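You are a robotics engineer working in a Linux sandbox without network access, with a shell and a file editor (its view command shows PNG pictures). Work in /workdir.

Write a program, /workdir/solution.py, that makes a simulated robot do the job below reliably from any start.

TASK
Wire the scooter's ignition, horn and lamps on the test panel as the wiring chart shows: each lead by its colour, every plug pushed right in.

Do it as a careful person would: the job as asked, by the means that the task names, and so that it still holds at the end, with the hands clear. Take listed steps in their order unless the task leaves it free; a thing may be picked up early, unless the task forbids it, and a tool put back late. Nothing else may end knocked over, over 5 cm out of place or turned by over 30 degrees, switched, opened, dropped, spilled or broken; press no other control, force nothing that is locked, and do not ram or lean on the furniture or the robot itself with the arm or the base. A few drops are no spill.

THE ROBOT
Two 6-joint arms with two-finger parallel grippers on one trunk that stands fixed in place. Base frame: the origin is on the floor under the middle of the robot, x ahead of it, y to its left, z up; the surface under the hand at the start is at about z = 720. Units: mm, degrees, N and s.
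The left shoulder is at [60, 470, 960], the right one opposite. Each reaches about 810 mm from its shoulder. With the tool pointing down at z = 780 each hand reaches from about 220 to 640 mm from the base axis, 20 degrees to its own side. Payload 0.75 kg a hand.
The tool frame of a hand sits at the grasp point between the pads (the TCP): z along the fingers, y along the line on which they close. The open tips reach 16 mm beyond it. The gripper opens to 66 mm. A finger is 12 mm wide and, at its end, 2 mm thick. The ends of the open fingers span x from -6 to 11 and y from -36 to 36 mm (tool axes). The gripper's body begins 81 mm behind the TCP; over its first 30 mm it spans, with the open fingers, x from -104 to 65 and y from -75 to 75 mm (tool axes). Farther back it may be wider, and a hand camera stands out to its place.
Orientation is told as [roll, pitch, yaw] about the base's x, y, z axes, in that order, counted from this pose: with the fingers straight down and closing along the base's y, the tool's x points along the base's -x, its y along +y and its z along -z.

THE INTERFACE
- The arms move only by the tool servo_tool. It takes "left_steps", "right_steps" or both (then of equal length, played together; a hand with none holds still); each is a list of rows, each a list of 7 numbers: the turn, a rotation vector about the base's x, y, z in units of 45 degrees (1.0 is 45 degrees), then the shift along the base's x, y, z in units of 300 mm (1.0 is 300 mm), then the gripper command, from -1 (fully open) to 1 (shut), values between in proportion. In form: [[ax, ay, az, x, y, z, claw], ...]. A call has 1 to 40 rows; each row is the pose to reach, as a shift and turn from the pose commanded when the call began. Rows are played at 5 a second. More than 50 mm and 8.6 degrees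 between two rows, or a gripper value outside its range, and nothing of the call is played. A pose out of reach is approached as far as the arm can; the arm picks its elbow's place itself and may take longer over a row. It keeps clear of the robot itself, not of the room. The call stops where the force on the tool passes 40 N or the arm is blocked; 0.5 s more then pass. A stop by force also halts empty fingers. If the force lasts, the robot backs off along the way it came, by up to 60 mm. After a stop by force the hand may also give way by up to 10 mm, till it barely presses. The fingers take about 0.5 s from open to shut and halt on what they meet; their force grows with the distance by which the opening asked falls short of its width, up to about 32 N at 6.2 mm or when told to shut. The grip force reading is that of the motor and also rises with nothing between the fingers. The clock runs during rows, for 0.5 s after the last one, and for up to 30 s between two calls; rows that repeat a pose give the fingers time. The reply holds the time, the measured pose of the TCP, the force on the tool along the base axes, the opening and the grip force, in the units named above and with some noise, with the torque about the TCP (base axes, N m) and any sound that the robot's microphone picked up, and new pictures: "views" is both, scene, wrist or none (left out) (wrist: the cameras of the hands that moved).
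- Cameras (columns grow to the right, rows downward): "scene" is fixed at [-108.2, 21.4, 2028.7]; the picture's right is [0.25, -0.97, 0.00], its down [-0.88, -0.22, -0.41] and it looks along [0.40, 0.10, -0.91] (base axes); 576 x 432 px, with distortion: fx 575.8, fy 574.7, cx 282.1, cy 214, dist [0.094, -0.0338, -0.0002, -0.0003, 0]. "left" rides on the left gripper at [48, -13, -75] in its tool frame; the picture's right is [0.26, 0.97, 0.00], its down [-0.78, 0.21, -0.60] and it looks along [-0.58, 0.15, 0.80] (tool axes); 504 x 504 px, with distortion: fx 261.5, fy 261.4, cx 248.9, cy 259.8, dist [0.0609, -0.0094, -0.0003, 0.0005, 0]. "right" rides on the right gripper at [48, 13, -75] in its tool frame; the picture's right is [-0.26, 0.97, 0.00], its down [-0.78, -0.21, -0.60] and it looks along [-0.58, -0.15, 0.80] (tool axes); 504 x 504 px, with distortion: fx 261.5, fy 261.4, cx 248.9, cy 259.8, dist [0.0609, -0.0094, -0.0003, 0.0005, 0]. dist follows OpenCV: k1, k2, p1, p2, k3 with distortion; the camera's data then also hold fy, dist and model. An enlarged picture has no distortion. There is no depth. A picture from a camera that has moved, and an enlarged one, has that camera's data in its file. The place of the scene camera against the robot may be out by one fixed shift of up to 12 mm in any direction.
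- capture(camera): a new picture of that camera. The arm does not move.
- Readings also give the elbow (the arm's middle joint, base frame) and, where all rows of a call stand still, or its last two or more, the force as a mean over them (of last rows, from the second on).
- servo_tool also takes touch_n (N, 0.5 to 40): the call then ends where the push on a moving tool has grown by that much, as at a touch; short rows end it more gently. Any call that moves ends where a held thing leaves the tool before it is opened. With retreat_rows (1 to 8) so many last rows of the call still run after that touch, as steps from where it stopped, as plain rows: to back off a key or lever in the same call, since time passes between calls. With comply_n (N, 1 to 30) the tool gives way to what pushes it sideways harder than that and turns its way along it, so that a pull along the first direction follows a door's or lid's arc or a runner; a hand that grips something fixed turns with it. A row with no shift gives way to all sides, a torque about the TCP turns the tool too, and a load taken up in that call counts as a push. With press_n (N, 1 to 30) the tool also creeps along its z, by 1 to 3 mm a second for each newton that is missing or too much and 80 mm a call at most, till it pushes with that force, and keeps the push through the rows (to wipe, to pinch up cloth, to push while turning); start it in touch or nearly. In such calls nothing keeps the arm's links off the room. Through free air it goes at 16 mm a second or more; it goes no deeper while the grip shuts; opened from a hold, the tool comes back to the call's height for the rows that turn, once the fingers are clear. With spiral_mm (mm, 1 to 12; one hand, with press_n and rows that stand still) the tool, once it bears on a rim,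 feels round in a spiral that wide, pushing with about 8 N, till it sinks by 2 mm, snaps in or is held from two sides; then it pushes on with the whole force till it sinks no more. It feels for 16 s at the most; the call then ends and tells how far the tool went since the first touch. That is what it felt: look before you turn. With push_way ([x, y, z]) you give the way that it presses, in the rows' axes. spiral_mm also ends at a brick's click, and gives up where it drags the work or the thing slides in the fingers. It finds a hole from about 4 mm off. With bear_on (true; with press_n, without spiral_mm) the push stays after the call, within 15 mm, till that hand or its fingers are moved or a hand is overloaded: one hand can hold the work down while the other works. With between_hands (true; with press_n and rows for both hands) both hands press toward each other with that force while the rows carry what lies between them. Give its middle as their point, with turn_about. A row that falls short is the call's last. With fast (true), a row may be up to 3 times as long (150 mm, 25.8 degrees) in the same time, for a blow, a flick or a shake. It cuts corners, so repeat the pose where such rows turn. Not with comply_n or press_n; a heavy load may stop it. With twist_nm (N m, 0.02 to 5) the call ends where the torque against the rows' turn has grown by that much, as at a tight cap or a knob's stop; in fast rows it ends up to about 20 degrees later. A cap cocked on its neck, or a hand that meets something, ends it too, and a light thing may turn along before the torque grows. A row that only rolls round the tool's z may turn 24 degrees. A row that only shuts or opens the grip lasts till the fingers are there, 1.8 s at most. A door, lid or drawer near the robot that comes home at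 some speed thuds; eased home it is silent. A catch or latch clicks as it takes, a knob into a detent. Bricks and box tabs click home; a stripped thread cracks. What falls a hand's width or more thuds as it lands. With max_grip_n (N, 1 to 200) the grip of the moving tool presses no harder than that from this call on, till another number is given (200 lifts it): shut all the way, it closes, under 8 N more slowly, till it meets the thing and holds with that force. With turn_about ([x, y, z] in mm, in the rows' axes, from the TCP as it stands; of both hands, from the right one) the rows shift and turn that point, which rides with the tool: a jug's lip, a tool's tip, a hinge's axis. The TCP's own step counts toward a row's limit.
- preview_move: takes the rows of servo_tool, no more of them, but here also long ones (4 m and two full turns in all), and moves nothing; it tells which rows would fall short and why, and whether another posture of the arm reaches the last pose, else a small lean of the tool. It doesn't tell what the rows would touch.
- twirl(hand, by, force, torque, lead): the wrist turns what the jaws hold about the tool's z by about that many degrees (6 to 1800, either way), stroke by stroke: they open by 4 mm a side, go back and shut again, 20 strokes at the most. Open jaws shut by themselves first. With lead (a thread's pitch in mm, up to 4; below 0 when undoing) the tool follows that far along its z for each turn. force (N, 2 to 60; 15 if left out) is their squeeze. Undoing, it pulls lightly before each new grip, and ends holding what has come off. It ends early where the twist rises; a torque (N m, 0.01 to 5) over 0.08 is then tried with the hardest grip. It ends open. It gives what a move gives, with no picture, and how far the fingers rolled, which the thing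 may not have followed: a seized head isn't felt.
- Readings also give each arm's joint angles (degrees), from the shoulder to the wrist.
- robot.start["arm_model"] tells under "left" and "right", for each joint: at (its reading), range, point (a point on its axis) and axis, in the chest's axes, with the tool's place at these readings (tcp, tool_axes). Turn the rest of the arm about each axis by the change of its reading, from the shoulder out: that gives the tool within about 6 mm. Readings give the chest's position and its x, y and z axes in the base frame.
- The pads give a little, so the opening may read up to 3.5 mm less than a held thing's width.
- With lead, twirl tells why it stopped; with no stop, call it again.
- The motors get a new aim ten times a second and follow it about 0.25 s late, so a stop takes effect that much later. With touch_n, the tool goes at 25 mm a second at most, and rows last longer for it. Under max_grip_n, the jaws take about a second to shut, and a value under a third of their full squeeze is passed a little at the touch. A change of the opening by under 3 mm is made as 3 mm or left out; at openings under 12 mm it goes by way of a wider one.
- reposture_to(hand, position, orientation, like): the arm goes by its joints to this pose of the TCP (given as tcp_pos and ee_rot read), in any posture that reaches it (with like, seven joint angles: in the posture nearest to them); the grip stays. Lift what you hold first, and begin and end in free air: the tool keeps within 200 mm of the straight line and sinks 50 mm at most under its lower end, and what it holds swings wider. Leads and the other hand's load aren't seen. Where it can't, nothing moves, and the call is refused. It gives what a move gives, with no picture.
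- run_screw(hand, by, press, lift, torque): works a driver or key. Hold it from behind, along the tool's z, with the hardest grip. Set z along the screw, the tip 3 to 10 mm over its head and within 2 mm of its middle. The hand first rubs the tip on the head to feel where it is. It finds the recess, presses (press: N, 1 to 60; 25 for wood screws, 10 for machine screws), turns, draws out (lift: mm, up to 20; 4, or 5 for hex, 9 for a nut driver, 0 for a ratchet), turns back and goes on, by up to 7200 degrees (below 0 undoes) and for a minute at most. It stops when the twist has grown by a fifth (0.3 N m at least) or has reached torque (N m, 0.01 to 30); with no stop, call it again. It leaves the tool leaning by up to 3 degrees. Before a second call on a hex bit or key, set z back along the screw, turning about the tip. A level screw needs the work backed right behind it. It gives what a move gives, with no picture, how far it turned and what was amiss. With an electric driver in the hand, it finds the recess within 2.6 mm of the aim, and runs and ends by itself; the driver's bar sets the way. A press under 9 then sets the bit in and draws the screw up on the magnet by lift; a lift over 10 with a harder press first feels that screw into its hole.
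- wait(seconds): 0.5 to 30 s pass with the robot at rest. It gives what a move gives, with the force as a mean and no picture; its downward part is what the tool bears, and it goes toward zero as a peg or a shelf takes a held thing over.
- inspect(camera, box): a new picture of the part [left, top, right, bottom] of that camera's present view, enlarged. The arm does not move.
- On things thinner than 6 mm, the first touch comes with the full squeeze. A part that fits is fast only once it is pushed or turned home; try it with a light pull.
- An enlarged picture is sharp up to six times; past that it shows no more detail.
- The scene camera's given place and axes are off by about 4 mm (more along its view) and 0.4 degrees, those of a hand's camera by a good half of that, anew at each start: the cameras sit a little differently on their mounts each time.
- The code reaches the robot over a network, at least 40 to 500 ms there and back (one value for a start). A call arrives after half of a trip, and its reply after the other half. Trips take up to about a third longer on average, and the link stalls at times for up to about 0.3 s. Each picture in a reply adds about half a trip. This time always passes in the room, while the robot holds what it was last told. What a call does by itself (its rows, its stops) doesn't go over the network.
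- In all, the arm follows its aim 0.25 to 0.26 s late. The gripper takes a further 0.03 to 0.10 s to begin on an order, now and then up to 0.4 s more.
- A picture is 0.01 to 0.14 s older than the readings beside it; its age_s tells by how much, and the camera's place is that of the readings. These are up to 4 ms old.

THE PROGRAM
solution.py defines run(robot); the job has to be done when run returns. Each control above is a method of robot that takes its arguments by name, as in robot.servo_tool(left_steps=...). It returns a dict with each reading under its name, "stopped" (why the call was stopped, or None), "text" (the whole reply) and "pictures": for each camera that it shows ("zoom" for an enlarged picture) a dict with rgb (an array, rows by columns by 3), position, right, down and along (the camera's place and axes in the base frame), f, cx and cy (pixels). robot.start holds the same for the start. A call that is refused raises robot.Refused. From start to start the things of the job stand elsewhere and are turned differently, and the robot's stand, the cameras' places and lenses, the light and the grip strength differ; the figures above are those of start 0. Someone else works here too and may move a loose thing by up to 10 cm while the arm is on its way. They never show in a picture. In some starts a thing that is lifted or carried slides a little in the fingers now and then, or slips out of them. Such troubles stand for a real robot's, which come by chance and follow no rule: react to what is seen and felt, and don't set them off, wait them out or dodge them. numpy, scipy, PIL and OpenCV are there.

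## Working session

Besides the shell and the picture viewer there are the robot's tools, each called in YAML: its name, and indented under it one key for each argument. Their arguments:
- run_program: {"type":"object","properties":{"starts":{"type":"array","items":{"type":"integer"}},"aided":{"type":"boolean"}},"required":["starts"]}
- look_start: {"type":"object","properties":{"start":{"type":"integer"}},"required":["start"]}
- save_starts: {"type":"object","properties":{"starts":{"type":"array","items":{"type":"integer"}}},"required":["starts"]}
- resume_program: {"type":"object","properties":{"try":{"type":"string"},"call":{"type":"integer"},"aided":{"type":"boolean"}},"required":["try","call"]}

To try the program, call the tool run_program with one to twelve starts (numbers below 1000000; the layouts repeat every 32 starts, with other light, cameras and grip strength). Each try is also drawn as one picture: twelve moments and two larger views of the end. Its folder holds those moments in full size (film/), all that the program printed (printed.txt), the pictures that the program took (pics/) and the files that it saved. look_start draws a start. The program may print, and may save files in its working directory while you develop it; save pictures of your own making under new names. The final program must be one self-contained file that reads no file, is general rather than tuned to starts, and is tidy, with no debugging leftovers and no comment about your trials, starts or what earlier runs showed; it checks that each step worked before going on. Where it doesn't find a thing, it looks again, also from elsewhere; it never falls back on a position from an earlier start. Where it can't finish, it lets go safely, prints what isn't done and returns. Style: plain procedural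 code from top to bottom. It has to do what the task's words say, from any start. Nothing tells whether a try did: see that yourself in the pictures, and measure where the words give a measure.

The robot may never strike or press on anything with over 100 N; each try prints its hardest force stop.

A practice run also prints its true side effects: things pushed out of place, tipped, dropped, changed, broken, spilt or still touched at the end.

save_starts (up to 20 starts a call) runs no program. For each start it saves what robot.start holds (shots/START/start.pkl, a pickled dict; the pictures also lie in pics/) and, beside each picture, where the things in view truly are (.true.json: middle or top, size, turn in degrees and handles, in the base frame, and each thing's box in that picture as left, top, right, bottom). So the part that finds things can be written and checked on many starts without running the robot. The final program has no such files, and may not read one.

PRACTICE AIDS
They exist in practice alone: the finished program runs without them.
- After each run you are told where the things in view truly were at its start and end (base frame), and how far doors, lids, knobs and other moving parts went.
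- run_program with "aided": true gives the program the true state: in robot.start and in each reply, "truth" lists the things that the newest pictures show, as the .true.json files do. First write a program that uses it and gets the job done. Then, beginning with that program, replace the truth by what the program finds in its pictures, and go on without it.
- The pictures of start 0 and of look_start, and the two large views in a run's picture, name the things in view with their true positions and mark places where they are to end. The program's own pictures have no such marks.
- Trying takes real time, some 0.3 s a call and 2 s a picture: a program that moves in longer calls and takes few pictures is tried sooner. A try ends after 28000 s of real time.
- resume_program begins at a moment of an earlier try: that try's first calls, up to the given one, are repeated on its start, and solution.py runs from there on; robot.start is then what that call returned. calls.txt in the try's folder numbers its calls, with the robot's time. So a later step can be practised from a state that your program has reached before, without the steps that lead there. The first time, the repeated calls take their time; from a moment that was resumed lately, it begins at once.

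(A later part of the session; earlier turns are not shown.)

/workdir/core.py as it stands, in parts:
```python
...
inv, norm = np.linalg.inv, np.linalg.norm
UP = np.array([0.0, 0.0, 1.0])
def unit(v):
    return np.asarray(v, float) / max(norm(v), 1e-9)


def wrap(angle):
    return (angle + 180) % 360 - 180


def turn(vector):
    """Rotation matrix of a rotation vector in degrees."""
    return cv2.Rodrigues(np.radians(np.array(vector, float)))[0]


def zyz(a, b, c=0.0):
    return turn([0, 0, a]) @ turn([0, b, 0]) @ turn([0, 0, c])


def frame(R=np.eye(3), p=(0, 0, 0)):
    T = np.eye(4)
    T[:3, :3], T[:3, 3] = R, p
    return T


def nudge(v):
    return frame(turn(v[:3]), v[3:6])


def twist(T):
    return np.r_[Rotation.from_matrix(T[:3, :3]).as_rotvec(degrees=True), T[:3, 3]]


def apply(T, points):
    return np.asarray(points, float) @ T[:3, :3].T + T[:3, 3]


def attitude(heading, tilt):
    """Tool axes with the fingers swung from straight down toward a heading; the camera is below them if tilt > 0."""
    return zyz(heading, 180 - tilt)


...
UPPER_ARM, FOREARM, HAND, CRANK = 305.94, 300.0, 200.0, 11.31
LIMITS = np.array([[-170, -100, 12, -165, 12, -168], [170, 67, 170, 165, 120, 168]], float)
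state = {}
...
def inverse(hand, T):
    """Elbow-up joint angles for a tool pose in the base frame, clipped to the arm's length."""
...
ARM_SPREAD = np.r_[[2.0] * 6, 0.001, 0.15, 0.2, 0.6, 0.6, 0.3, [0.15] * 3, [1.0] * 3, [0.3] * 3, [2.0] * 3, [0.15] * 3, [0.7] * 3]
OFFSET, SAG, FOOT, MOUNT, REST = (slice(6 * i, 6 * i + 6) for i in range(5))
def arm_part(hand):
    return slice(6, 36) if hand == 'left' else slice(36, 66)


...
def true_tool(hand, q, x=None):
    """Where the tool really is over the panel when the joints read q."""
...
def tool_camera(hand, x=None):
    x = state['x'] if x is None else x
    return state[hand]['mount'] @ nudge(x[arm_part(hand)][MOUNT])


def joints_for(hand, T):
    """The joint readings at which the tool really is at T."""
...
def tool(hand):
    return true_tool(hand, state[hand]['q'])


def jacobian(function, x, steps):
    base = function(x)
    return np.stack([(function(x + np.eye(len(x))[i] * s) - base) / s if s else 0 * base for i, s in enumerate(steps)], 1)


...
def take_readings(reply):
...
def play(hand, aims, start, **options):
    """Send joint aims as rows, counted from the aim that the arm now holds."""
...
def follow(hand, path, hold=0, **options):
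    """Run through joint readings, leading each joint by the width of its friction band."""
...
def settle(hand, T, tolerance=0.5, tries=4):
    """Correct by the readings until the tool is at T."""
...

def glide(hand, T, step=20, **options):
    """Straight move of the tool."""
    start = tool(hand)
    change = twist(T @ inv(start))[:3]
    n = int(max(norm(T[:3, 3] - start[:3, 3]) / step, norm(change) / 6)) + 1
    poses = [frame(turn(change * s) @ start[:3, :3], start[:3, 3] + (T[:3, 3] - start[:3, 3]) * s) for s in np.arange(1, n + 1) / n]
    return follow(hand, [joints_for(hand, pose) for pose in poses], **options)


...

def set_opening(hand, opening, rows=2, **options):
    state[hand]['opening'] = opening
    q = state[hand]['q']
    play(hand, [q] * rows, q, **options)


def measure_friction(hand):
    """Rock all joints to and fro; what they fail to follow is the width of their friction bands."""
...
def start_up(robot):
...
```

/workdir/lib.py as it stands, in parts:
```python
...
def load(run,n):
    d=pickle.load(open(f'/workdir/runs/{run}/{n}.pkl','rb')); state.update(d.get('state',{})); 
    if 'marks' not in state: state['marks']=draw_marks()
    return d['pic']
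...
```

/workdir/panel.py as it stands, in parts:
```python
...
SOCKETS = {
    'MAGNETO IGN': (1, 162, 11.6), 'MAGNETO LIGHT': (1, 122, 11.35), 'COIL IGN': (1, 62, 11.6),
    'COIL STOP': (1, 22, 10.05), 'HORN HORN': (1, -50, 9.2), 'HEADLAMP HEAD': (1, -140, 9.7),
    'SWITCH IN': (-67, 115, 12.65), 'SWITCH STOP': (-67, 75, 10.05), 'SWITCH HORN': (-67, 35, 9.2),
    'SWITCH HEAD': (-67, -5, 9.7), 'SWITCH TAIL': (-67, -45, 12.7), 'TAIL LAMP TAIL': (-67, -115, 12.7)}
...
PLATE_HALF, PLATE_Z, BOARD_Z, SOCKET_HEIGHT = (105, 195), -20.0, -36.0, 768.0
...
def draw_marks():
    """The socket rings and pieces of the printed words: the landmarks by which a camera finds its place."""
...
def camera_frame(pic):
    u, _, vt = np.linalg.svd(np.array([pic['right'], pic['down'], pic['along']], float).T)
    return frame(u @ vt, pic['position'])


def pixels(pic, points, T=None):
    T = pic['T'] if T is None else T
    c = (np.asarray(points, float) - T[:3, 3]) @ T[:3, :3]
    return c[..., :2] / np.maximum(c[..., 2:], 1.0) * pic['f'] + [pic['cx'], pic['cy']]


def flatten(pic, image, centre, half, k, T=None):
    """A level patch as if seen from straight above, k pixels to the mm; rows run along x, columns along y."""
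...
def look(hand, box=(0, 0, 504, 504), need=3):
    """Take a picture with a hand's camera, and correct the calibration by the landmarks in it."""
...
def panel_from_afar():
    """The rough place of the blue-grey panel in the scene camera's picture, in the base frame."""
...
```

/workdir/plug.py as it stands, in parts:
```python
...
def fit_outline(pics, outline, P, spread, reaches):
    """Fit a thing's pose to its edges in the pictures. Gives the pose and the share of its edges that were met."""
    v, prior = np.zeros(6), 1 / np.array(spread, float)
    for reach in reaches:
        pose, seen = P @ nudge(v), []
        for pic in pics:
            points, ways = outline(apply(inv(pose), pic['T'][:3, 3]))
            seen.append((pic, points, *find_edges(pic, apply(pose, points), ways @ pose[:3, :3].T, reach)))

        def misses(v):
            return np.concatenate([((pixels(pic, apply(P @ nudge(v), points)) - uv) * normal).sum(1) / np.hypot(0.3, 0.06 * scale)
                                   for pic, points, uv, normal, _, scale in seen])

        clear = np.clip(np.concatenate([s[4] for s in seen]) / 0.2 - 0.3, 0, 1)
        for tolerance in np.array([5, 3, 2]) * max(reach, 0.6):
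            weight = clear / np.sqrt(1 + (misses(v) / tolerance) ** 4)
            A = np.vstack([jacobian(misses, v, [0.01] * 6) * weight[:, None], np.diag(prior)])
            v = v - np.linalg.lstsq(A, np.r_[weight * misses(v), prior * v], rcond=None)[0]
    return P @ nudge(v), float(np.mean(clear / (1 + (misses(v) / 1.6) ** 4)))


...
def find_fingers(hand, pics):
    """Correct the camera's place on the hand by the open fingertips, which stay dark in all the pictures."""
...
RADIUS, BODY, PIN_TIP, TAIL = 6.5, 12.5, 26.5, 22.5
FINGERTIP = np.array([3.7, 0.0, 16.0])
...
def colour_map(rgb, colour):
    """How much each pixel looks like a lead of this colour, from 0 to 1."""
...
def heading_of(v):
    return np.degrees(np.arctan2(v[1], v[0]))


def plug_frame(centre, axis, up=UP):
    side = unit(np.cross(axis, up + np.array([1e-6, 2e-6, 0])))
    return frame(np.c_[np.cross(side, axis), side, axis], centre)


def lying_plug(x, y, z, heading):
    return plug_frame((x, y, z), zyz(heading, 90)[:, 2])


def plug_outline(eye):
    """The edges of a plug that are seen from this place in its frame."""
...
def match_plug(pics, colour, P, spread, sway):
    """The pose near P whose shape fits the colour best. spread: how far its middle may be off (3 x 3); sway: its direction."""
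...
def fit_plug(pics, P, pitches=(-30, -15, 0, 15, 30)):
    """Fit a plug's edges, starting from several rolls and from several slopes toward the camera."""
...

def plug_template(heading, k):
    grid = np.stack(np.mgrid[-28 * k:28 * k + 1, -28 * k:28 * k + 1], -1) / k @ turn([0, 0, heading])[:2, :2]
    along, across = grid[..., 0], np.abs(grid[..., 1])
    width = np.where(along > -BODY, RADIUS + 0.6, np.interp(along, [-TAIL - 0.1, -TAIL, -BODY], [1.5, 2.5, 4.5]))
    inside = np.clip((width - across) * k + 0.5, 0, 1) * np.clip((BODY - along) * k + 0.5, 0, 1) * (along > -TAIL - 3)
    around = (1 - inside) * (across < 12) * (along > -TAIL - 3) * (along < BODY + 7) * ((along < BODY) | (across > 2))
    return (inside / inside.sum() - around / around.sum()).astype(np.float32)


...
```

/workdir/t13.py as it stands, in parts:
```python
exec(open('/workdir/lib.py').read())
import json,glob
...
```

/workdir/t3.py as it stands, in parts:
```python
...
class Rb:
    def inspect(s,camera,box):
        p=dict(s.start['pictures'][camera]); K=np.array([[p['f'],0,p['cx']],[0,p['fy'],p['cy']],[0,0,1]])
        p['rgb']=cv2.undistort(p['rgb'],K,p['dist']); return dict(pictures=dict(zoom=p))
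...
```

View /workdir/tmp/m.png

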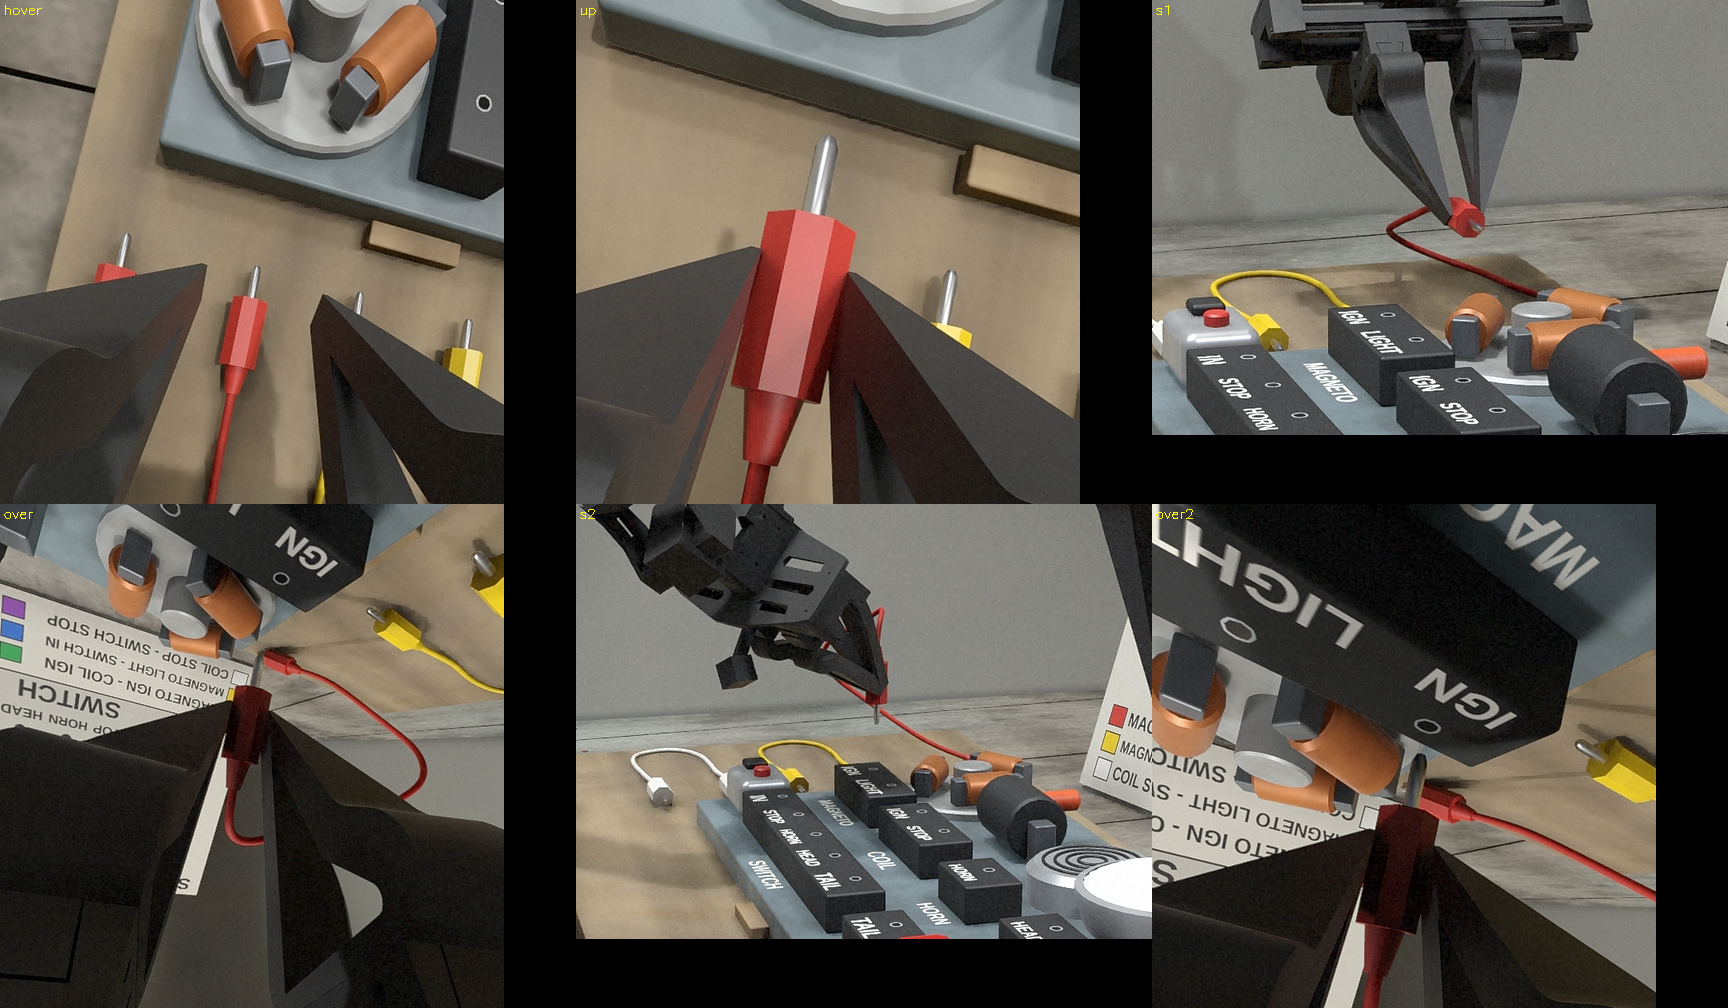

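```bash
cd /workdir && python3 - <<'E'
import re
s=open('plug.py').read()
i=s.index('def plug_template')
s=s[:i]+'''def spot_plugs(pic, colour):
    """Rough poses of whatever in the picture may be a plug of this colour, the likeliest first."""
    centre, half = np.array([-30, 0, PLATE_Z]), np.array([230, 480])
    plan = flatten(pic, colour_map(pic['rgb'], colour), centre, half, 1)
    blobs = cv2.GaussianBlur(plan, (0, 0), 4.5) - cv2.GaussianBlur(plan, (0, 0), 13)
    tops = np.argwhere((blobs > 0.2) & (blobs == cv2.dilate(blobs, np.ones((21, 21)))))
    found = []
    for top in sorted(tops, key=lambda top: -blobs[tuple(top)])[:10]:
        place = centre + np.r_[top - half, 0]
        ray = unit(place - pic['T'][:3, 3])
        found.append(match_plug([pic], colour, frame(p=place), 3 * np.eye(3) + 12 * np.outer(ray, ray), (10, 10, 3)))
    return [P for P, score in sorted(found, key=lambda fit: -fit[1]) if score > 0.5]
'''
s=s.replace("return P @ nudge(v), float(np.mean(clear / (1 + (misses(v) / 1.6) ** 4)))","return P @ nudge(v), float(np.mean(clear / (1 + (misses(v) / 1.6) ** 4)))")
open('plug.py','w').write(s)
s=open('core.py').read()
s=s.replace("LIMITS = np.array([[-170, -100, 12, -165, 12, -168], [170, 67, 170, 165, 120, 168]], float)","LIMITS = np.array([[-170, -100, 30, -160, 15, -163], [170, 67, 170, 160, 115, 163]], float)")
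old=s[s.index('def glide'):s.index('def set_opening')]
new='''def line(hand, start, end, step):
    """Joint readings along a straight move of the tool."""
    change = twist(end @ inv(start))[:3]
    n = int(max(norm(end[:3, 3] - start[:3, 3]) / step, norm(change) / 6)) + 1
    return [joints_for(hand, frame(turn(change * s) @ start[:3, :3], start[:3, 3] + (end[:3, 3] - start[:3, 3]) * s))
            for s in np.arange(1, n + 1) / n]


def glide(hand, T, step=20, hold=1, **options):
    return follow(hand, line(hand, tool(hand), T, step), hold, **options)


def bring_to(hand, q, point):
    """The same wrist angles, with the other joints changed to put the tool at the point."""
    def miss(v):
        return true_tool(hand, np.r_[v, q[3:]])[:3, 3] - point

    v = q[:3]
    for _ in range(4):
        A = jacobian(miss, v, [0.01] * 3)
        v = np.maximum(v - inv(A.T @ A + 0.05 * np.eye(3)) @ A.T @ miss(v), [-180, -180, 20])
    return np.r_[v, q[3:]]


'''
s=s.replace(old,new)
open('core.py','w').write(s)
E
cat > job.py <<'E'


# ---------------------------------------------------------------- room to move

# Upright shapes: x, y, half length, half width, rounding and top.
FIXTURES = [
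    (0, 0, 2000, 2000, 0, BOARD_Z), (0, 0, *PLATE_HALF, 0, PLATE_Z),
    (-4, 142, 14, 39.5, 0, 0), (-4, 42, 14, 39.5, 0, 0), (-4, -50, 14, 21.5, 0, 0), (-4, -140, 14, 21.5, 0, 0),  # socket blocks
    (-72, 35, 14, 99.5, 0, 0), (-72, -115, 14, 21.5, 0, 0),
    (58, 142, 44, 44, 44, 10), (56, 42, 17, 35, 0, 14), (80, 42, 15, 8, 0, 8), (58, -50, 36, 36, 36, 0),  # magneto, coil, horn
    (58, -140, 44, 44, 44, 24), (-70, -163, 16, 22, 0, 2), (-70, 163, 19, 24, 0, 10),  # lamps, switch
    (0, 200, 20, 5, 0, -28), (0, -200, 20, 5, 0, -28), (110, 0, 5, 20, 0, -28), (-110, 0, 5, 20, 0, -28),  # cleats
    (265, 0, 100, 300, 0, 190), (0, 770, 2000, 200, 0, 2000), (220, -740, 300, 300, 0, 200)]  # chart, wall, engine
TRUNK = (0, 0, 172, 600, 0, 885)


def lattice(xs, ys, zs):
    return np.stack(np.meshgrid(xs, ys, zs), -1).reshape(-1, 3).astype(float)


def hand_points(opening):
    """Points on the fingers, the gripper's body, the two cameras and the wrist, in the tool's frame."""
    sections = np.array([(-81, -30, 25, 2, 40), (-30, -18, 16, 2, 25), (-6, -9.3, 12.2, 1, 14), (16, -1.4, 8.9, 0, 2)])
    parts = []
    for z in (16, 11, 5, -2, -10, -20, -32, -45, -60):
        back, front, inner, outer = (np.interp(z, sections[:, 0], column) for column in sections.T[1:])
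        parts.append(lattice([back, front], np.outer([-1, 1], np.array([inner, outer]) + opening / 2).ravel(), z))
    across = np.linspace(-1, 1, 5)
    return np.vstack(parts + [
        lattice([-30, 25], np.linspace(-75, 75, 13), [-81, -125]), lattice([-35, 35], [-35, 35], [-160, -200]),
        lattice([36, 48], 20 * across, -72), lattice([50, 66], 30 * across, [-81, -110]),
        lattice([-55, -80], 25 * across, -81), lattice(-104, 25 * across, [-96, -130])])


def distance_to(shapes, points):
    s = np.reshape(shapes, (-1, 6))
    d = np.abs(points[:, None, :2] - s[:, :2]) - s[:, 2:4] + s[:, 4:5]
    flat = norm(d.clip(0), axis=2) + d.max(2).clip(None, 0) - s[:, 4]
    high = points[:, None, 2] - s[:, 5]
    return np.where((flat > 0) & (high > 0), np.hypot(flat, high), np.maximum(flat, high)).min(1, initial=1e3)


def seated_shapes(top):
    return [(*SOCKETS[socket][:2], 7, 7, 7, top) for socket in state['seated']]


def awkwardness(hand, T, points):
    """A price for a pose: it grows toward the joints' limits and toward things, and is endless beyond them."""
    panel = nudge(state['x'][:6])
    q = inverse(hand, panel @ T) - state['x'][arm_part(hand)][OFFSET]
    slack = np.minimum(q - LIMITS[0], LIMITS[1] - q)
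    if slack.min() < 0:
        return np.inf
    placed, reach = apply(T, points), norm(points - FINGERTIP, axis=1)
    room = np.minimum(distance_to(FIXTURES + seated_shapes(36), placed), distance_to([TRUNK], apply(panel, placed))) - 0.04 * reach
    if room.min() < 0:
        return np.inf
    crowded = (1 - room / (1 + 0.08 * reach)).clip(0).max()
    brushed = (1 - distance_to(seated_shapes(75), placed) / 15).clip(0, 1).max()
    return ((1 - slack / 20).clip(0) ** 2).sum() * 4 + crowded * 4 + brushed * 2


def raised(T, height):
    return frame(p=height * UP) @ T


def above(T, points, level):
    """The pose lifted, if need be, till all the points are at this level."""
    return raised(T, max(0, level - apply(T, points)[:, 2].min()))


def travel(hand, T, level=110, load=()):
    """Go to T by way of a level that the hand and its load stay above."""
    points = np.vstack([hand_points(state[hand]['opening']), *load])
    start, end = above(tool(hand), points, level), above(T, points, level)
    path = line(hand, tool(hand), start, 25)
    first, last = path[-1], joints_for(hand, end)
    n = int(max(np.abs(last - first).max() / 7, norm(end[:3, 3] - start[:3, 3]) / 35)) + 1
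    for s in np.arange(1, n) / n:
        q = first + (last - first) * s
        pose = frame(true_tool(hand, q)[:3, :3], start[:3, 3] + (end[:3, 3] - start[:3, 3]) * s)
        path.append(bring_to(hand, q, above(pose, points, level)[:3, 3]))
    return follow(hand, path + [last] + line(hand, end, T, 20), hold=1)


def park(hand):
    state[hand]['opening'] = 66.0
    travel(hand, frame(attitude(0, 0), (-100, -330 * SIDE[hand], 230)), 140)


def call_up(hand):
    """Make this the hand at work, with the other one out of its way."""
    if state['at work'] not in (None, hand):
        park(state['at work'])
    state['at work'] = hand


def outward(hand, point):
    return heading_of(apply(nudge(state['x'][:6]), point) - state[hand]['shoulder'])


# ---------------------------------------------------------------- getting to know the arms

def viewpoint(target, R, distance):
    return frame(R, np.array(target, float) - distance * R[:, 2] - 10 * R[:, 0])


def learn_arm(hand):
    """Look at the panel from several sides, to learn where the arm, its camera and its fingers truly are."""
    call_up(hand)
    measure_friction(hand)
    pics = []
    side = -SIDE[hand]
    for (x, y), swing, tilt, distance in [((-30, 90), 30, 0, 190), ((-30, 20), 80, 25, 90), ((-30, 40), 85, 50, 80),
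                                          ((-30, 100), -25, 0, 100), ((-10, 130), 115, -35, 90), ((-30, 40), 0, 35, 110)]:
        target = np.array([x, y * side, 0])
        options = [viewpoint(target, attitude(outward(hand, target) + side * swing * s, tilt + more), distance)
                   for s in (1, 0.75, 0.5, 0.25, 0) for more in (0, -15, 15, 30, 45)]
        T = next((T for T in options if awkwardness(hand, T, hand_points(66)) < 3), None)
        if T is not None:
            travel(hand, T, 60)
            pics.append(look(hand))
            note(hand, 'learn', pics[-1]['marks'], pic=pics[-1])  # DEBUG
    note(hand, 'fingers', find_fingers(hand, pics)[0], state['x'][arm_part(hand)][:24], state['x'][:6])  # DEBUG
    return sum(pic['marks'] > 0 for pic in pics) >= 3


# ---------------------------------------------------------------- finding plugs

LOOKOUTS = [(x, y, BOARD_Z) for y in (260, -260, 100, -100, 370, -370) for x in (-110, 50)] + [(-140, 0, BOARD_Z)]


def close_up(hand, point, half):
    """An enlarged picture of what lies within so many mm of a point."""
    arm = state[hand]
    T = tool(hand) @ tool_camera(hand)
    pic = dict(state['robot'].start['pictures'][hand], T=T)
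    size = np.clip(half * pic['f'] / max(apply(inv(T), point)[2], 30), 42, 250)
    corner = np.clip(pixels(pic, point) - size, 0, 504 - 2 * size)
    pic = dict(state['robot'].inspect(camera=hand, box=[int(b) for b in (*corner, *(corner + 2 * size))])['pictures']['zoom'])
    arm['q'] = inverse(hand, camera_frame(pic) @ inv(arm['mount']))
    return dict(pic, T=tool(hand) @ tool_camera(hand))


def measure_plug(hand, colour, P, doubt, sway):
    """The pose of the plug that should be near P, or None if there is none."""
    pic = close_up(hand, P[:3, 3], 30 + 2 * doubt)
    ray = unit(P[:3, 3] - pic['T'][:3, 3])
    rough, score = match_plug([pic], colour, P, doubt * np.eye(3) + 1.5 * doubt * np.outer(ray, ray), sway)
    fine, share = fit_plug([pic], rough)
    note(hand, 'plug', colour, score, share, fine[:3, 3], fine[:3, 2], pic=pic, plug=fine)  # DEBUG
    return fine if score > 0.55 and share > 0.6 else None


def is_seated(P):
    return any(norm(P[:3, 3] - [*SOCKETS[socket][:2], BODY]) < 16 and P[2, 2] < -0.5 for socket in state['seated'])


def overlook(target):
    """Bring the nearer hand's camera over a place and take a picture."""
    options = [(awkwardness(hand, T, hand_points(66)) + abs(tilt) / 15 + abs(swing) / 45 + (hand != state['at work']) * 2 + SIDE[hand] * target[1] / 100, hand, T)
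               for hand in SIDE for swing in (0, 40, -40) for tilt in (0, -15, 15, 30, 45)
               for T in [above(viewpoint(target, attitude(outward(hand, target) + swing, tilt), 180), hand_points(66), 120)]]
    price, hand, T = min(options, key=lambda option: option[0])
    if price == np.inf:
        return None
    call_up(hand)
    state[hand]['opening'] = 66.0
    travel(hand, T)
    return look(hand)


def find_loose_plugs(colour, near):
    """The plugs of a colour that are not in a socket; the search begins near a place."""
    for target in [near] + sorted(LOOKOUTS, key=lambda place: norm(np.subtract(place, near))):
        pic = overlook(np.array(target, float))
        if pic is None:
            continue
        note(pic['hand'], 'overlook', target, pic['marks'], pic=pic)  # DEBUG
        found = []
        for rough in spot_plugs(pic, colour)[:4]:
            if len(found) + list(state['seated'].values()).count(colour) < 2 and not is_seated(rough):
                P = measure_plug(pic['hand'], colour, rough, 4, 0.3)
                if P is not None and not is_seated(P) and all(norm(P[:3, 3] - other[:3, 3]) > 10 for other in found):
                    found.append(P)
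        if found:
            return found
    return []


# ---------------------------------------------------------------- taking hold

BEST_ANGLE, RELEASE = 50, 26


def grasp_pose(P, angle, lean=0, shallow=0):
    """The tool's pose on a plug, with this angle between fingers and pin, leaning to the side about the plug's axis."""
    R = turn([0, -angle, 0])
    fingertip = np.array([shallow - 4.7 + 5.15 * abs(R[2, 2]), 0, 3])
    return plug_frame(P[:3, 3], P[:3, 2]) @ frame(turn([0, 0, lean])) @ frame(R, fingertip - R @ FINGERTIP)


def upright(H, socket, height, heading):
    """The tool's pose that holds the plug over a socket with the pin's tip at a height. H is the plug's pose in the hand."""
    plug = plug_frame((*SOCKETS[socket][:2], height + PIN_TIP), -UP, -zyz(heading, 90)[:, 2])
    return plug @ inv(plug_frame(H[:3, 3], H[:3, 2], -UP))


def plan_insertion(hand, H, socket):
    """The price and the heading of the easiest way to put the held plug into the socket."""
    if not 35 < np.degrees(np.arccos(H[2, 2])) < 64:
        return np.inf, 0
    points = hand_points(RELEASE)
    return min((max(awkwardness(hand, upright(H, socket, z, heading), points) for z in (-15, 30)) + abs(wrap(heading - 25)) / 60, heading)
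               for heading in range(-130, 131, 5))


def plan_grasp(hand, P, socket):
    """The price and the figures of the best grasp on a plug; one that would not serve for the socket costs more."""
    best = np.inf, None
    for angle in (BEST_ANGLE, 58, 70, 80, 90, 105, 120):
        onward = min(plan_insertion(hand, inv(grasp_pose(np.eye(4), angle)) @ plug_frame((0, 0, 0), UP), socket)[0], 25) + abs(angle - BEST_ANGLE) / 6 * (angle < 64)
        for opening, shallow in ((32, 0), (24, 1.4), (21, 2.9)):
            points = hand_points(opening)
            for lean in sorted(range(-180, 180, 12), key=abs):
                G = grasp_pose(P, angle, lean, shallow)
                price = onward + shallow * 1.5 + 4 * (1 + G[2, 2])
                if price < best[0] and G[2, 2] < -0.45:
                    price += awkwardness(hand, G, points)
                    if price < best[0]:
                        best = price, (opening, angle, lean, shallow)
    return best


def in_hand(hand, colour, H):
    """The pose of the held plug in the tool's frame, from a picture; None if the fingers hold no plug."""
    if not 9 < state[hand]['gap'] < 16:
        return None
    P = measure_plug(hand, colour, tool(hand) @ H, 3, 0.2)
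    return None if P is None else inv(tool(hand)) @ P


def let_go(hand):
    """Open a little and draw the fingers back."""
    set_opening(hand, RELEASE, rows=3)
    T = tool(hand)
    glide(hand, raised(T @ frame(p=-14 * UP), 10), step=8, hold=0)


def pick(hand, colour, P, socket):
    """Take the plug that was seen at P. Gives its pose in the hand, or None."""
    call_up(hand)
    for attempt in range(3):
        price, grip = plan_grasp(hand, P, socket)
        note(hand, 'grasp', price, grip)  # DEBUG
        if grip is None:
            return None
        state[hand]['opening'] = grip[0]
        planned = P
        travel(hand, raised(grasp_pose(P, *grip[1:]), 40), 110 if attempt == 0 else -100)
        P = measure_plug(hand, colour, P, 5, 0.2)
        if P is None:
            return None
        if norm(P[:3, 3] - planned[:3, 3]) < 6 and P[:3, 2] @ planned[:3, 2] > 0.99:
            break
    glide(hand, raised(grasp_pose(P, *grip[1:]), 9), step=10)
    P = measure_plug(hand, colour, P, 2, 0.1)
    if P is None:
        return None
    G = grasp_pose(P, *grip[1:])
    glide(hand, G, step=3)
    settle(hand, G, tolerance=1, tries=2)
    note(hand, 'down', twist(inv(G) @ tool(hand)))  # DEBUG
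    set_opening(hand, 0, rows=4)
    H = inv(tool(hand)) @ P
    glide(hand, raised(G, 35), step=12)
    H = in_hand(hand, colour, H)
    note(hand, 'held', None if H is None else (H[:3, 3], H[:3, 2], np.degrees(np.arccos(H[2, 2]))))  # DEBUG
    if H is None:
        glide(hand, raised(G, 3))
        let_go(hand)
    return H


# ---------------------------------------------------------------- plugging in

def pin_tip(hand, H, socket):
    """Where the held plug's tip is, counted from the socket's mouth."""
    return apply(tool(hand) @ H, PIN_TIP * UP) - [*SOCKETS[socket][:2], 0]


def insert(hand, colour, H, socket):
    """Carry the held plug to the socket and push it home."""
    price, heading = plan_insertion(hand, H, socket)
    note(hand, 'insertion', price, heading)  # DEBUG
    travel(hand, upright(H, socket, 20, heading), 45, [apply(H, PIN_TIP * UP)])
    H = in_hand(hand, colour, H)
    if H is None:
        return False
    glide(hand, upright(H, socket, 6, heading), step=8)
    pic = look(hand, (90, 0, 410, 320))
    note(hand, 'over', pic['marks'], pin_tip(hand, H, socket), pic=pic)  # DEBUG
    for _ in range(4):
        follow(hand, [joints_for(hand, upright(H, socket, 3, heading))], hold=1)
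        note(hand, 'aim', pin_tip(hand, H, socket))  # DEBUG
        if norm(pin_tip(hand, H, socket)[:2]) < 1:
            break
    q = state[hand]['q']
    play(hand, [q] * 5, q, press_n=25, spiral_mm=3, push_way=[0, 0, -1])
    state[hand]['slack'] = np.zeros(6)
    note(hand, 'pushed', pin_tip(hand, H, socket), [l for l in state['reply']['text'].split('\n') if 'heard' in l or 'went' in l])  # DEBUG
    H = in_hand(hand, colour, H)
    note(hand, 'seated', None if H is None else pin_tip(hand, H, socket))  # DEBUG
    let_go(hand)
    return True


def connect(colour, socket, near):
    for _ in range(3):
        plugs = find_loose_plugs(colour, near)
        if not plugs:
            return None
        options = [(plan_grasp(hand, P, socket)[0] - norm(P[:2, 3] - SOCKETS[socket][:2]) / 50, hand, i) for hand in SIDE for i, P in enumerate(plugs)]
        note('left', 'options', options)  # DEBUG
        price, hand, i = min(options)
        if price > 20:
            return None
        H = pick(hand, colour, plugs[i], socket)
        if H is not None and insert(hand, colour, H, socket):
            state['seated'][socket] = colour
            return plugs[i - 1][:3, 3]
E
cat > dev.py <<'E'


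import pickle
np.set_printoptions(precision=2, suppress=True, linewidth=250)
count = [0]
def slim():
    return {k: v for k, v in state.items() if k not in ('robot', 'marks', 'reply')}
def fmt(v):
    if isinstance(v, (float, np.floating)): return '%.2f' % v
    if isinstance(v, (tuple, list)): return '(' + ', '.join(fmt(a) for a in v) + ')'
    return str(v)
def note(hand, what, *values, pic=None, plug=None):
    r = state['reply']; name = ''
    if pic is not None:
        count[0] += 1; name = 'p%03d' % count[0]
        small = dict(pic); small['png'] = cv2.imencode('.png', small.pop('rgb'))[1].tobytes()
        pickle.dump(dict(pic=small, state=slim(), plug=plug, what=what), open(name + '.pkl', 'wb'))
    print('%6.1f' % r['clock'], hand[0], what, name, *[fmt(v) for v in values], '| tcp', tool(hand)[:3, 3].round(0), 'q', state[hand]['q'].round(0), 'gap', state[hand]['gap'], (r['stopped'] or '')[:90])
def dump(name='state'):
    pickle.dump(slim(), open(name + '.pkl', 'wb')); print('dumped', name, 'at', state['reply']['clock'])
def restore(robot, data):
    import base64, zlib
    state.update(pickle.loads(zlib.decompress(base64.b64decode(data)))); state['robot'] = robot; state['marks'] = draw_marks(); take_readings(robot.start)
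def scene(centre, half=200):
    pic = state['robot'].start['pictures'].get('scene') if 'scenecam' not in state else state['scenecam']
    pic = state['scenecam'] = {k: v for k, v in pic.items() if k != 'rgb'}
    c = apply(nudge(state['x'][:6]), centre)
    u, v = pixels(pic, c, camera_frame(pic)); w = min(half * pic['f'] / norm(c - pic['position']), 288)
    u = np.clip(u, w, 576 - w); v = np.clip(v, .75 * w, 432 - .75 * w)
    note('left', 'scene', pic=state['robot'].inspect(camera='scene', box=[int(u - w), int(v - .75 * w), int(u + w), int(v + .75 * w)])['pictures']['zoom'])
def begin(robot):
    start_up(robot); state['marks'] = draw_marks()
    state['x'] = np.zeros(66); state['P'] = np.diag(np.r_[0.1, 0.1, 2, 15, 15, 1, ARM_SPREAD, ARM_SPREAD] ** 2)
    state['x'][:6] = panel_from_afar()[1]
    state['seated'] = {}; state['at work'] = None
E
python3 - <<'E'
import pickle
d=pickle.load(open('/workdir/shots/7/start.pkl','rb'))
for k,p in d['pictures'].items(): print(k,{a:(b if a!='rgb' else b.shape) for a,b in p.items()})
print(d.keys())
E
```

```text
scene {'position': array([ 152. , -686.5, 1039.4]), 'right': array([ 0.956 , -0.2933,  0.    ]), 'down': array([-0.0674, -0.2196, -0.9733]), 'along': array([ 0.2854,  0.9305, -0.2297]), 'f': 551.3, 'cx': 282.1, 'cy': 214.0, 'fy': 550.3, 'dist': array([ 0.094 , -0.0338, -0.0002, -0.0003,  0.    ]), 'model': 'radial', 'age_s': 0.055, 'rgb': (432, 576, 3)}
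right {'position': array([ 241.2,    5.1, 1118.2]), 'right': array([ 0.2515,  0.9677, -0.0183]), 'down': array([ 0.781 , -0.1917,  0.5945]), 'along': array([ 0.5717, -0.1638, -0.8039]), 'f': 261.5, 'cx': 248.9, 'cy': 259.8, 'fy': 261.4, 'dist': array([ 0.0609, -0.0094, -0.0003,  0.0005,  0.    ]), 'model': 'radial', 'age_s': 0.026, 'rgb': (504, 504, 3)}
left {'position': array([ 297. ,  308.8, 1115.1]), 'right': array([-0.255 ,  0.9669,  0.0071]), 'down': array([0.7826, 0.2021, 0.5888]), 'along': array([ 0.5678,  0.1558, -0.8082]), 'f': 261.5, 'cx': 248.9, 'cy': 259.8, 'fy': 261.4, 'dist': array([ 0.0609, -0.0094, -0.0003,  0.0005,  0.    ]), 'model': 'radial', 'age_s': 0.046, 'rgb': (504, 504, 3)}
dict_keys(['stopped', 'text', 'clock', 'left_tcp_pos', 'left_ee_rot', 'left_ft_force', 'left_ft_torque', 'left_finger_gap', 'left_grasp_force', 'left_joint angles', 'left_elbow', 'right_tcp_pos', 'right_ee_rot', 'right_ft_force', 'right_ft_torque', 'right_finger_gap', 'right_grasp_force', 'right_joint angles', 'right_elbow', 'chest position', 'chest axes', 'pictures', 'arm_model'])
```

```bash
cd /workdir && cat > lib.py <<'E'
import os
for f in ('core.py','panel.py','plug.py','job.py','dev.py'):
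    exec(open('/workdir/'+f).read())
def load(run,n):
    d=pickle.load(open(f'/workdir/runs/{run}/{n}.pkl','rb')); state.update(d.get('state',{})); 
    if 'marks' not in state: state['marks']=draw_marks()
    pic=d['pic']
    if 'png' in pic: pic['rgb']=cv2.imdecode(np.frombuffer(pic['png'],np.uint8),1)
    pic['plug']=d.get('plug'); pic['what']=d.get('what','')
    return pic
def bright(rgb,g=0.7): return (255*(rgb[:,:,::-1]/255.)**g).astype(np.uint8).copy()
def overlay(pic,P,k=3,half=40,g=0.7):
    im=cv2.resize(bright(pic['rgb'],g),None,fx=k,fy=k,interpolation=cv2.INTER_CUBIC)
    X,_=plug_outline(apply(inv(P),pic['T'][:3,3])); X=np.vstack([X,[[0,0,PIN_TIP]]])
    for u in pixels(pic,apply(P,X)): cv2.circle(im,tuple(((u+.5)*k).astype(int)),1,(255,0,255),-1)
    c=(pixels(pic,P[:3,3])+.5)*k; s=half*k*pic['f']/norm(P[:3,3]-pic['T'][:3,3])
    M=np.array([[s/200,0,c[0]-s],[0,s/200,c[1]-s]])
    return cv2.warpAffine(im,M,(400,400),flags=cv2.WARP_INVERSE_MAP|cv2.INTER_LINEAR)
def sheet(ims,cols,name='m'):
    H=max(i.shape[0] for i in ims);W=max(i.shape[1] for i in ims)
    ims=[np.pad(i,((0,H-i.shape[0]),(0,W-i.shape[1]),(0,0))) for i in ims]
    while len(ims)%cols: ims.append(ims[0]*0)
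    cv2.imwrite(f'/workdir/tmp/{name}.png',np.vstack([np.hstack(ims[i:i+cols]) for i in range(0,len(ims),cols)]))
class Fake: pass
def offline(s):
    import json
    r=Fake(); r.start=pickle.load(open(f'/workdir/shots/{s}/start.pkl','rb')); start_up(r)
    state['x']=np.zeros(66); state['seated']={}; state['at work']=None
    state['x'][3:6]=[*CENTRES[s],768]
import json
CENTRES={int(k):v for k,v in json.load(open('/workdir/centres.json')).items()} if os.path.exists('/workdir/centres.json') else {}
E
cat > show.py <<'E'
import sys
exec(open('/workdir/lib.py').read())
# usage: show.py rundir cols size n n n-m ...
run,cols,size=sys.argv[1],int(sys.argv[2]),int(sys.argv[3])
ims=[]; ns=[]
for a in sys.argv[4:]:
    if a[0].isdigit():
        b=a.split('-'); ns+=['p%03d'%i for i in range(int(b[0]),int(b[-1])+1)]
    else:
        import re
        ns+=[m.group(1) for m in re.finditer(r' %s (p\d\d\d)'%a, open(f'/workdir/runs/{run}/printed.txt').read())]
for n in ns:
    if not os.path.exists(f'/workdir/runs/{run}/{n}.pkl'): continue
    pic=load(run,n); im=bright(pic['rgb'])
    if pic['plug'] is not None:
        P=pic['plug']; X,_=plug_outline(apply(inv(P),pic['T'][:3,3])); X=np.vstack([X,[[0,0,PIN_TIP]]])
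        for u in pixels(pic,apply(P,X)): cv2.circle(im,tuple(np.clip(u+.5,-999,999).astype(int)),1,(255,0,255),-1)
    k=size/im.shape[1]; im=cv2.resize(im,None,fx=k,fy=k,interpolation=cv2.INTER_AREA if k<1 else cv2.INTER_CUBIC)
    cv2.putText(im,n+' '+pic['what'],(3,14),0,0.5,(0,255,255),1); ims.append(im)
sheet(ims,cols)
E
sed -n 1,12p t13.py
```

```text
exec(open('/workdir/lib.py').read())
import json,glob
def centre(s):
    ps=[t['centre'] for f in glob.glob(f'/workdir/shots/{s}/pics/*.true.json') for t in json.load(open(f))['things'] if t['name']=='red plug']
    p=min(ps); return np.array([p[0]-63,p[1]-251,768.])
def scenepic(s):
    d=pickle.load(open(f'shots/{s}/start.pkl','rb')); p=d['pictures']['scene']
    K=np.array([[p['f'],0,p['cx']],[0,p['fy'],p['cy']],[0,0,1]]); K2=np.array([[p['f'],0,330],[0,p['f'],250],[0,0,1.]])
    m=cv2.initUndistortRectifyMap(K,np.array(p['dist']),None,K2,(660,500),cv2.CV_32FC1)
    return dict(rgb=cv2.remap(p['rgb'],*m,cv2.INTER_LINEAR),f=p['f'],cx=330,cy=250,T=frame(p=-centre(s))@camera_frame(p))
if __name__=='__main__':
    ims=[]
```

```bash
cd /workdir && cat > t15.py <<'E'
exec(open('/workdir/t13.py').read().split("if __name__")[0])
json.dump({s:[float(v) for v in centre(s)[:2]] for s in range(32)},open('centres.json','w'))
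print(open('centres.json').read())
E
python3 t15.py; cat > t16.py <<'E'
exec(open('/workdir/lib.py').read())
import time,sys
W=[('red','MAGNETO IGN','COIL IGN',63,111,252),('yellow','MAGNETO LIGHT','SWITCH IN',-27,21,252),('white','SWITCH STOP','COIL STOP',-117,-69,252),
('green','HORN HORN','SWITCH HORN',60,108,-251),('blue','HEADLAMP HEAD','SWITCH HEAD',-30,18,-251),('purple','TAIL LAMP TAIL','SWITCH TAIL',-120,-72,-251)]
H=inv(grasp_pose(plug_frame((0,0,0),np.array([1.,0,0])),50))@plug_frame((0,0,0),np.array([1.,0,0]))
print(H)
for s in map(int,sys.argv[1:]):
    offline(s); print(s,CENTRES[s])
    for c,a,b,x1,x2,y in W:
        for sock,x in ((a,x1),(b,x2)):
            t=time.time(); P=lying_plug(x,y,-29.3,-90*np.sign(y))
            print('  ',c,sock,[(h,fmt(plan_insertion(h,H,sock)),fmt(plan_grasp(h,P,sock))) for h in SIDE],'%.1fs'%(time.time()-t)); state['seated'][sock]=c
E
python3 t16.py 7 5 1 6 17
```

```text
{"0": [399.0, 127.0], "1": [541.0, 147.0], "2": [490.0, 91.0], "3": [396.0, 81.0], "4": [436.0, 136.0], "5": [385.0, 132.0], "6": [444.0, 183.0], "7": [433.0, 134.0], "8": [393.0, 106.0], "9": [484.0, 92.0], "10": [446.0, 173.0], "11": [444.0, 99.0], "12": [394.0, 100.0], "13": [541.0, 97.0], "14": [389.0, 145.0], "15": [445.0, 107.0], "16": [493.0, 88.0], "17": [489.0, 47.0], "18": [440.0, 141.0], "19": [441.0, 169.0], "20": [487.0, 106.0], "21": [496.0, 127.0], "22": [437.0, 127.0], "23": [386.0, 163.0], "24": [441.0, 73.0], "25": [433.0, 66.0], "26": [439.0, 127.0], "27": [485.0, 81.0], "28": [490.0, 85.0], "29": [437.0, 117.0], "30": [546.0, 104.0], "31": [495.0, 85.0]}
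[[ 0.64 -0.    0.77  2.3 ]
 [-0.    1.   -0.   -0.  ]
 [-0.77  0.    0.64 13.01]
 [ 0.    0.    0.    1.  ]]
7 [433.0, 134.0]
   red MAGNETO IGN [('left', '(0.08, 25)', '(2.96, (32, 50, 0, 0))'), ('right', '(inf, -130)', '(inf, None)')] 0.5s
   red COIL IGN [('left', '(0.00, 25)', '(inf, None)'), ('right', '(inf, -130)', '(inf, None)')] 0.5s
   yellow MAGNETO LIGHT [('left', '(0.45, 15)', '(3.33, (32, 50, 0, 0))'), ('right', '(inf, -130)', '(inf, None)')] 0.5s
   yellow SWITCH IN [('left', '(0.28, 40)', '(3.16, (32, 50, 0, 0))'), ('right', '(inf, -130)', '(inf, None)')] 0.5s
   white SWITCH STOP [('left', '(0.25, 40)', '(3.13, (32, 50, 0, 0))'), ('right', '(inf, -130)', '(inf, None)')] 0.5s
   white COIL STOP [('left', '(0.00, 25)', '(2.88, (32, 50, 0, 0))'), ('right', '(4.72, 40)', '(inf, None)')] 0.5s
   green HORN HORN [('left', '(0.12, 20)', '(inf, None)'), ('right', '(0.86, 25)', '(3.81, (32, 50, 0, 0))')] 0.6s
   green SWITCH HORN [('left', '(0.25, 40)', '(inf, None)'), ('right', '(2.88, 40)', '(inf, None)')] 0.7s
   blue HEADLAMP HEAD [('left', '(0.63, -10)', '(32.87, (21, 120, -12, 2.90))'), ('right', '(0.17, 15)', '(3.05, (32, 50, 0, 0))')] 0.6s
   blue SWITCH HEAD [('left', '(0.25, 40)', '(inf, None)'), ('right', '(1.91, 40)', '(4.79, (32, 50, 0, 0))')] 0.6s
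   purple TAIL LAMP TAIL [('left', '(2.86, -35)', '(28.43, (32, 120, 0, 0))'), ('right', '(1.20, 90)', '(4.34, (32, 50, 0, 0))')] 0.7s
   purple SWITCH TAIL [('left', '(2.30, 35)', '(30.43, (32, 120, 0, 0))'), ('right', '(2.98, 35)', '(5.97, (32, 50, 0, 0))')] 0.6s
5 [385.0, 132.0]
   red MAGNETO IGN [('left', '(0.43, 35)', '(3.31, (32, 50, 0, 0))'), ('right', '(inf, -130)', '(inf, None)')] 0.4s
   red COIL IGN [('left', '(0.00, 25)', '(inf, None)'), ('right', '(6.57, 55)', '(inf, None)')] 0.6s
   yellow MAGNETO LIGHT [('left', '(0.95, 15)', '(3.83, (32, 50, 0, 0))'), ('right', '(inf, -130)', '(inf, None)')] 0.5s
   yellow SWITCH IN [('left', '(1.25, 65)', '(4.13, (32, 50, 0, 0))'), ('right', '(inf, -130)', '(inf, None)')] 0.5s
   white SWITCH STOP [('left', '(0.97, 65)', '(3.85, (32, 50, 0, 0))'), ('right', '(5.00, 90)', '(inf, None)')] 0.5s
   white COIL STOP [('left', '(0.00, 25)', '(2.88, (32, 50, 0, 0))'), ('right', '(2.61, 35)', '(inf, None)')] 0.5s
   green HORN HORN [('left', '(0.02, 25)', '(inf, None)'), ('right', '(0.28, 25)', '(3.16, (32, 50, 0, 0))')] 0.6s
   green SWITCH HORN [('left', '(0.78, 65)', '(inf, None)'), ('right', '(4.71, 95)', '(inf, None)')] 0.6s
   blue HEADLAMP HEAD [('left', '(0.52, -5)', '(29.63, (32, 120, 0, 0))'), ('right', '(0.09, 20)', '(3.10, (32, 50, 0, 0))')] 0.6s
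   blue SWITCH HEAD [('left', '(1.15, 65)', '(inf, None)'), ('right', '(1.82, 95)', '(4.70, (32, 50, 0, 0))')] 0.6s
   purple TAIL LAMP TAIL [('left', '(6.67, -115)', '(28.16, (32, 120, 0, 0))'), ('right', '(1.36, 95)', '(4.53, (32, 50, 0, 0))')] 0.6s
   purple SWITCH TAIL [('left', '(5.19, 65)', '(29.19, (32, 120, 0, 0))'), ('right', '(4.46, 90)', '(7.58, (32, 50, 0, 0))')] 0.7s
1 [541.0, 147.0]
   red MAGNETO IGN [('left', '(0.00, 25)', '(4.74, (32, 50, 0, 0))'), ('right', '(inf, -130)', '(inf, None)')] 0.4s
   red COIL IGN [('left', '(0.00, 25)', '(inf, None)'), ('right', '(inf, -130)', '(inf, None)')] 0.4s
   yellow MAGNETO LIGHT [('left', '(0.41, 15)', '(3.29, (32, 50, 0, 0))'), ('right', '(inf, -130)', '(inf, None)')] 0.4s
   yellow SWITCH IN [('left', '(0.00, 25)', '(3.25, (32, 50, 0, 0))'), ('right', '(inf, -130)', '(inf, None)')] 0.4s
   white SWITCH STOP [('left', '(0.00, 25)', '(2.88, (32, 50, 0, 0))'), ('right', '(inf, -130)', '(inf, None)')] 0.5s
   white COIL STOP [('left', '(0.07, 25)', '(2.95, (32, 50, 0, 0))'), ('right', '(inf, -130)', '(inf, None)')] 0.4s
   green HORN HORN [('left', '(0.44, 5)', '(inf, None)'), ('right', '(inf, -130)', '(33.22, (21, 70, -12, 2.90))')] 0.5s
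   green SWITCH HORN [('left', '(0.00, 25)', '(inf, None)'), ('right', '(inf, -130)', '(inf, None)')] 0.5s
   blue HEADLAMP HEAD [('left', '(1.55, -15)', '(inf, None)'), ('right', '(1.34, 15)', '(4.56, (32, 50, 0, 0))')] 0.5s
   blue SWITCH HEAD [('left', '(0.00, 25)', '(inf, None)'), ('right', '(6.19, 45)', '(10.94, (32, 50, 0, 0))')] 0.5s
   purple TAIL LAMP TAIL [('left', '(0.53, -5)', '(32.80, (21, 120, -12, 2.90))'), ('right', '(0.55, 20)', '(3.43, (32, 50, 0, 0))')] 0.6s
   purple SWITCH TAIL [('left', '(0.14, 20)', '(inf, None)'), ('right', '(3.13, 25)', '(6.01, (32, 50, 0, 0))')] 0.6s
6 [444.0, 183.0]
   red MAGNETO IGN [('left', '(0.25, 35)', '(3.13, (32, 50, 0, 0))'), ('right', '(inf, -130)', '(inf, None)')] 0.6s
   red COIL IGN [('left', '(0.00, 25)', '(inf, None)'), ('right', '(inf, -130)', '(inf, None)')] 0.5s
   yellow MAGNETO LIGHT [('left', '(1.07, 15)', '(3.95, (32, 50, 0, 0))'), ('right', '(inf, -130)', '(inf, None)')] 0.5s
   yellow SWITCH IN [('left', '(0.53, 45)', '(3.41, (32, 50, 0, 0))'), ('right', '(inf, -130)', '(inf, None)')] 0.5s
   white SWITCH STOP [('left', '(0.19, 30)', '(3.07, (32, 50, 0, 0))'), ('right', '(inf, -130)', '(inf, None)')] 0.5s
   white COIL STOP [('left', '(0.00, 25)', '(2.88, (32, 50, 0, 0))'), ('right', '(inf, -130)', '(inf, None)')] 0.5s
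   green HORN HORN [('left', '(0.00, 25)', '(inf, None)'), ('right', '(3.26, 35)', '(6.73, (32, 50, 0, 0))')] 0.5s
   green SWITCH HORN [('left', '(0.08, 30)', '(inf, None)'), ('right', '(inf, -130)', '(inf, None)')] 0.5s
   blue HEADLAMP HEAD [('left', '(0.37, 5)', '(29.16, (32, 120, 0, 0))'), ('right', '(0.35, 20)', '(3.26, (32, 50, 0, 0))')] 0.6s
   blue SWITCH HEAD [('left', '(0.08, 30)', '(inf, None)'), ('right', '(3.97, 45)', '(6.90, (32, 50, 0, 0))')] 0.6s
   purple TAIL LAMP TAIL [('left', '(0.34, 30)', '(27.90, (32, 120, 0, 0))'), ('right', '(0.42, 30)', '(3.92, (32, 50, 0, 0))')] 0.6s
   purple SWITCH TAIL [('left', '(0.96, 30)', '(28.79, (32, 120, 0, 0))'), ('right', '(2.70, 30)', '(5.84, (32, 50, 0, 0))')] 0.6s
17 [489.0, 47.0]
   red MAGNETO IGN [('left', '(0.00, 25)', '(3.04, (32, 50, 0, 0))'), ('right', '(inf, -130)', '(inf, None)')] 0.6s
   red COIL IGN [('left', '(0.16, 20)', '(inf, None)'), ('right', '(3.80, 30)', '(inf, None)')] 0.5s
   yellow MAGNETO LIGHT [('left', '(0.41, 15)', '(3.29, (32, 50, 0, 0))'), ('right', '(inf, -130)', '(inf, None)')] 0.4s
   yellow SWITCH IN [('left', '(0.00, 25)', '(2.88, (32, 50, 0, 0))'), ('right', '(4.68, 40)', '(inf, None)')] 0.5s
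   white SWITCH STOP [('left', '(0.00, 25)', '(2.88, (32, 50, 0, 0))'), ('right', '(1.95, 30)', '(inf, None)')] 0.5s
   white COIL STOP [('left', '(0.73, 15)', '(3.61, (32, 50, 0, 0))'), ('right', '(1.65, 25)', '(inf, None)')] 0.5s
   green HORN HORN [('left', '(0.90, -15)', '(inf, None)'), ('right', '(0.36, 15)', '(3.59, (32, 50, 0, 0))')] 0.5s
   green SWITCH HORN [('left', '(0.10, 20)', '(inf, None)'), ('right', '(0.63, 25)', '(inf, None)')] 0.6s
   blue HEADLAMP HEAD [('left', '(3.64, -25)', '(inf, None)'), ('right', '(0.33, 5)', '(3.21, (32, 50, 0, 0))')] 0.5s
   blue SWITCH HEAD [('left', '(0.58, 15)', '(inf, None)'), ('right', '(0.19, 20)', '(3.06, (32, 50, 0, 0))')] 0.6s
   purple TAIL LAMP TAIL [('left', '(1.24, -25)', '(inf, None)'), ('right', '(0.20, 15)', '(3.08, (32, 50, 0, 0))')] 0.6s
   purple SWITCH TAIL [('left', '(1.44, 5)', '(inf, None)'), ('right', '(0.18, 20)', '(3.06, (32, 50, 0, 0))')] 0.6s
```

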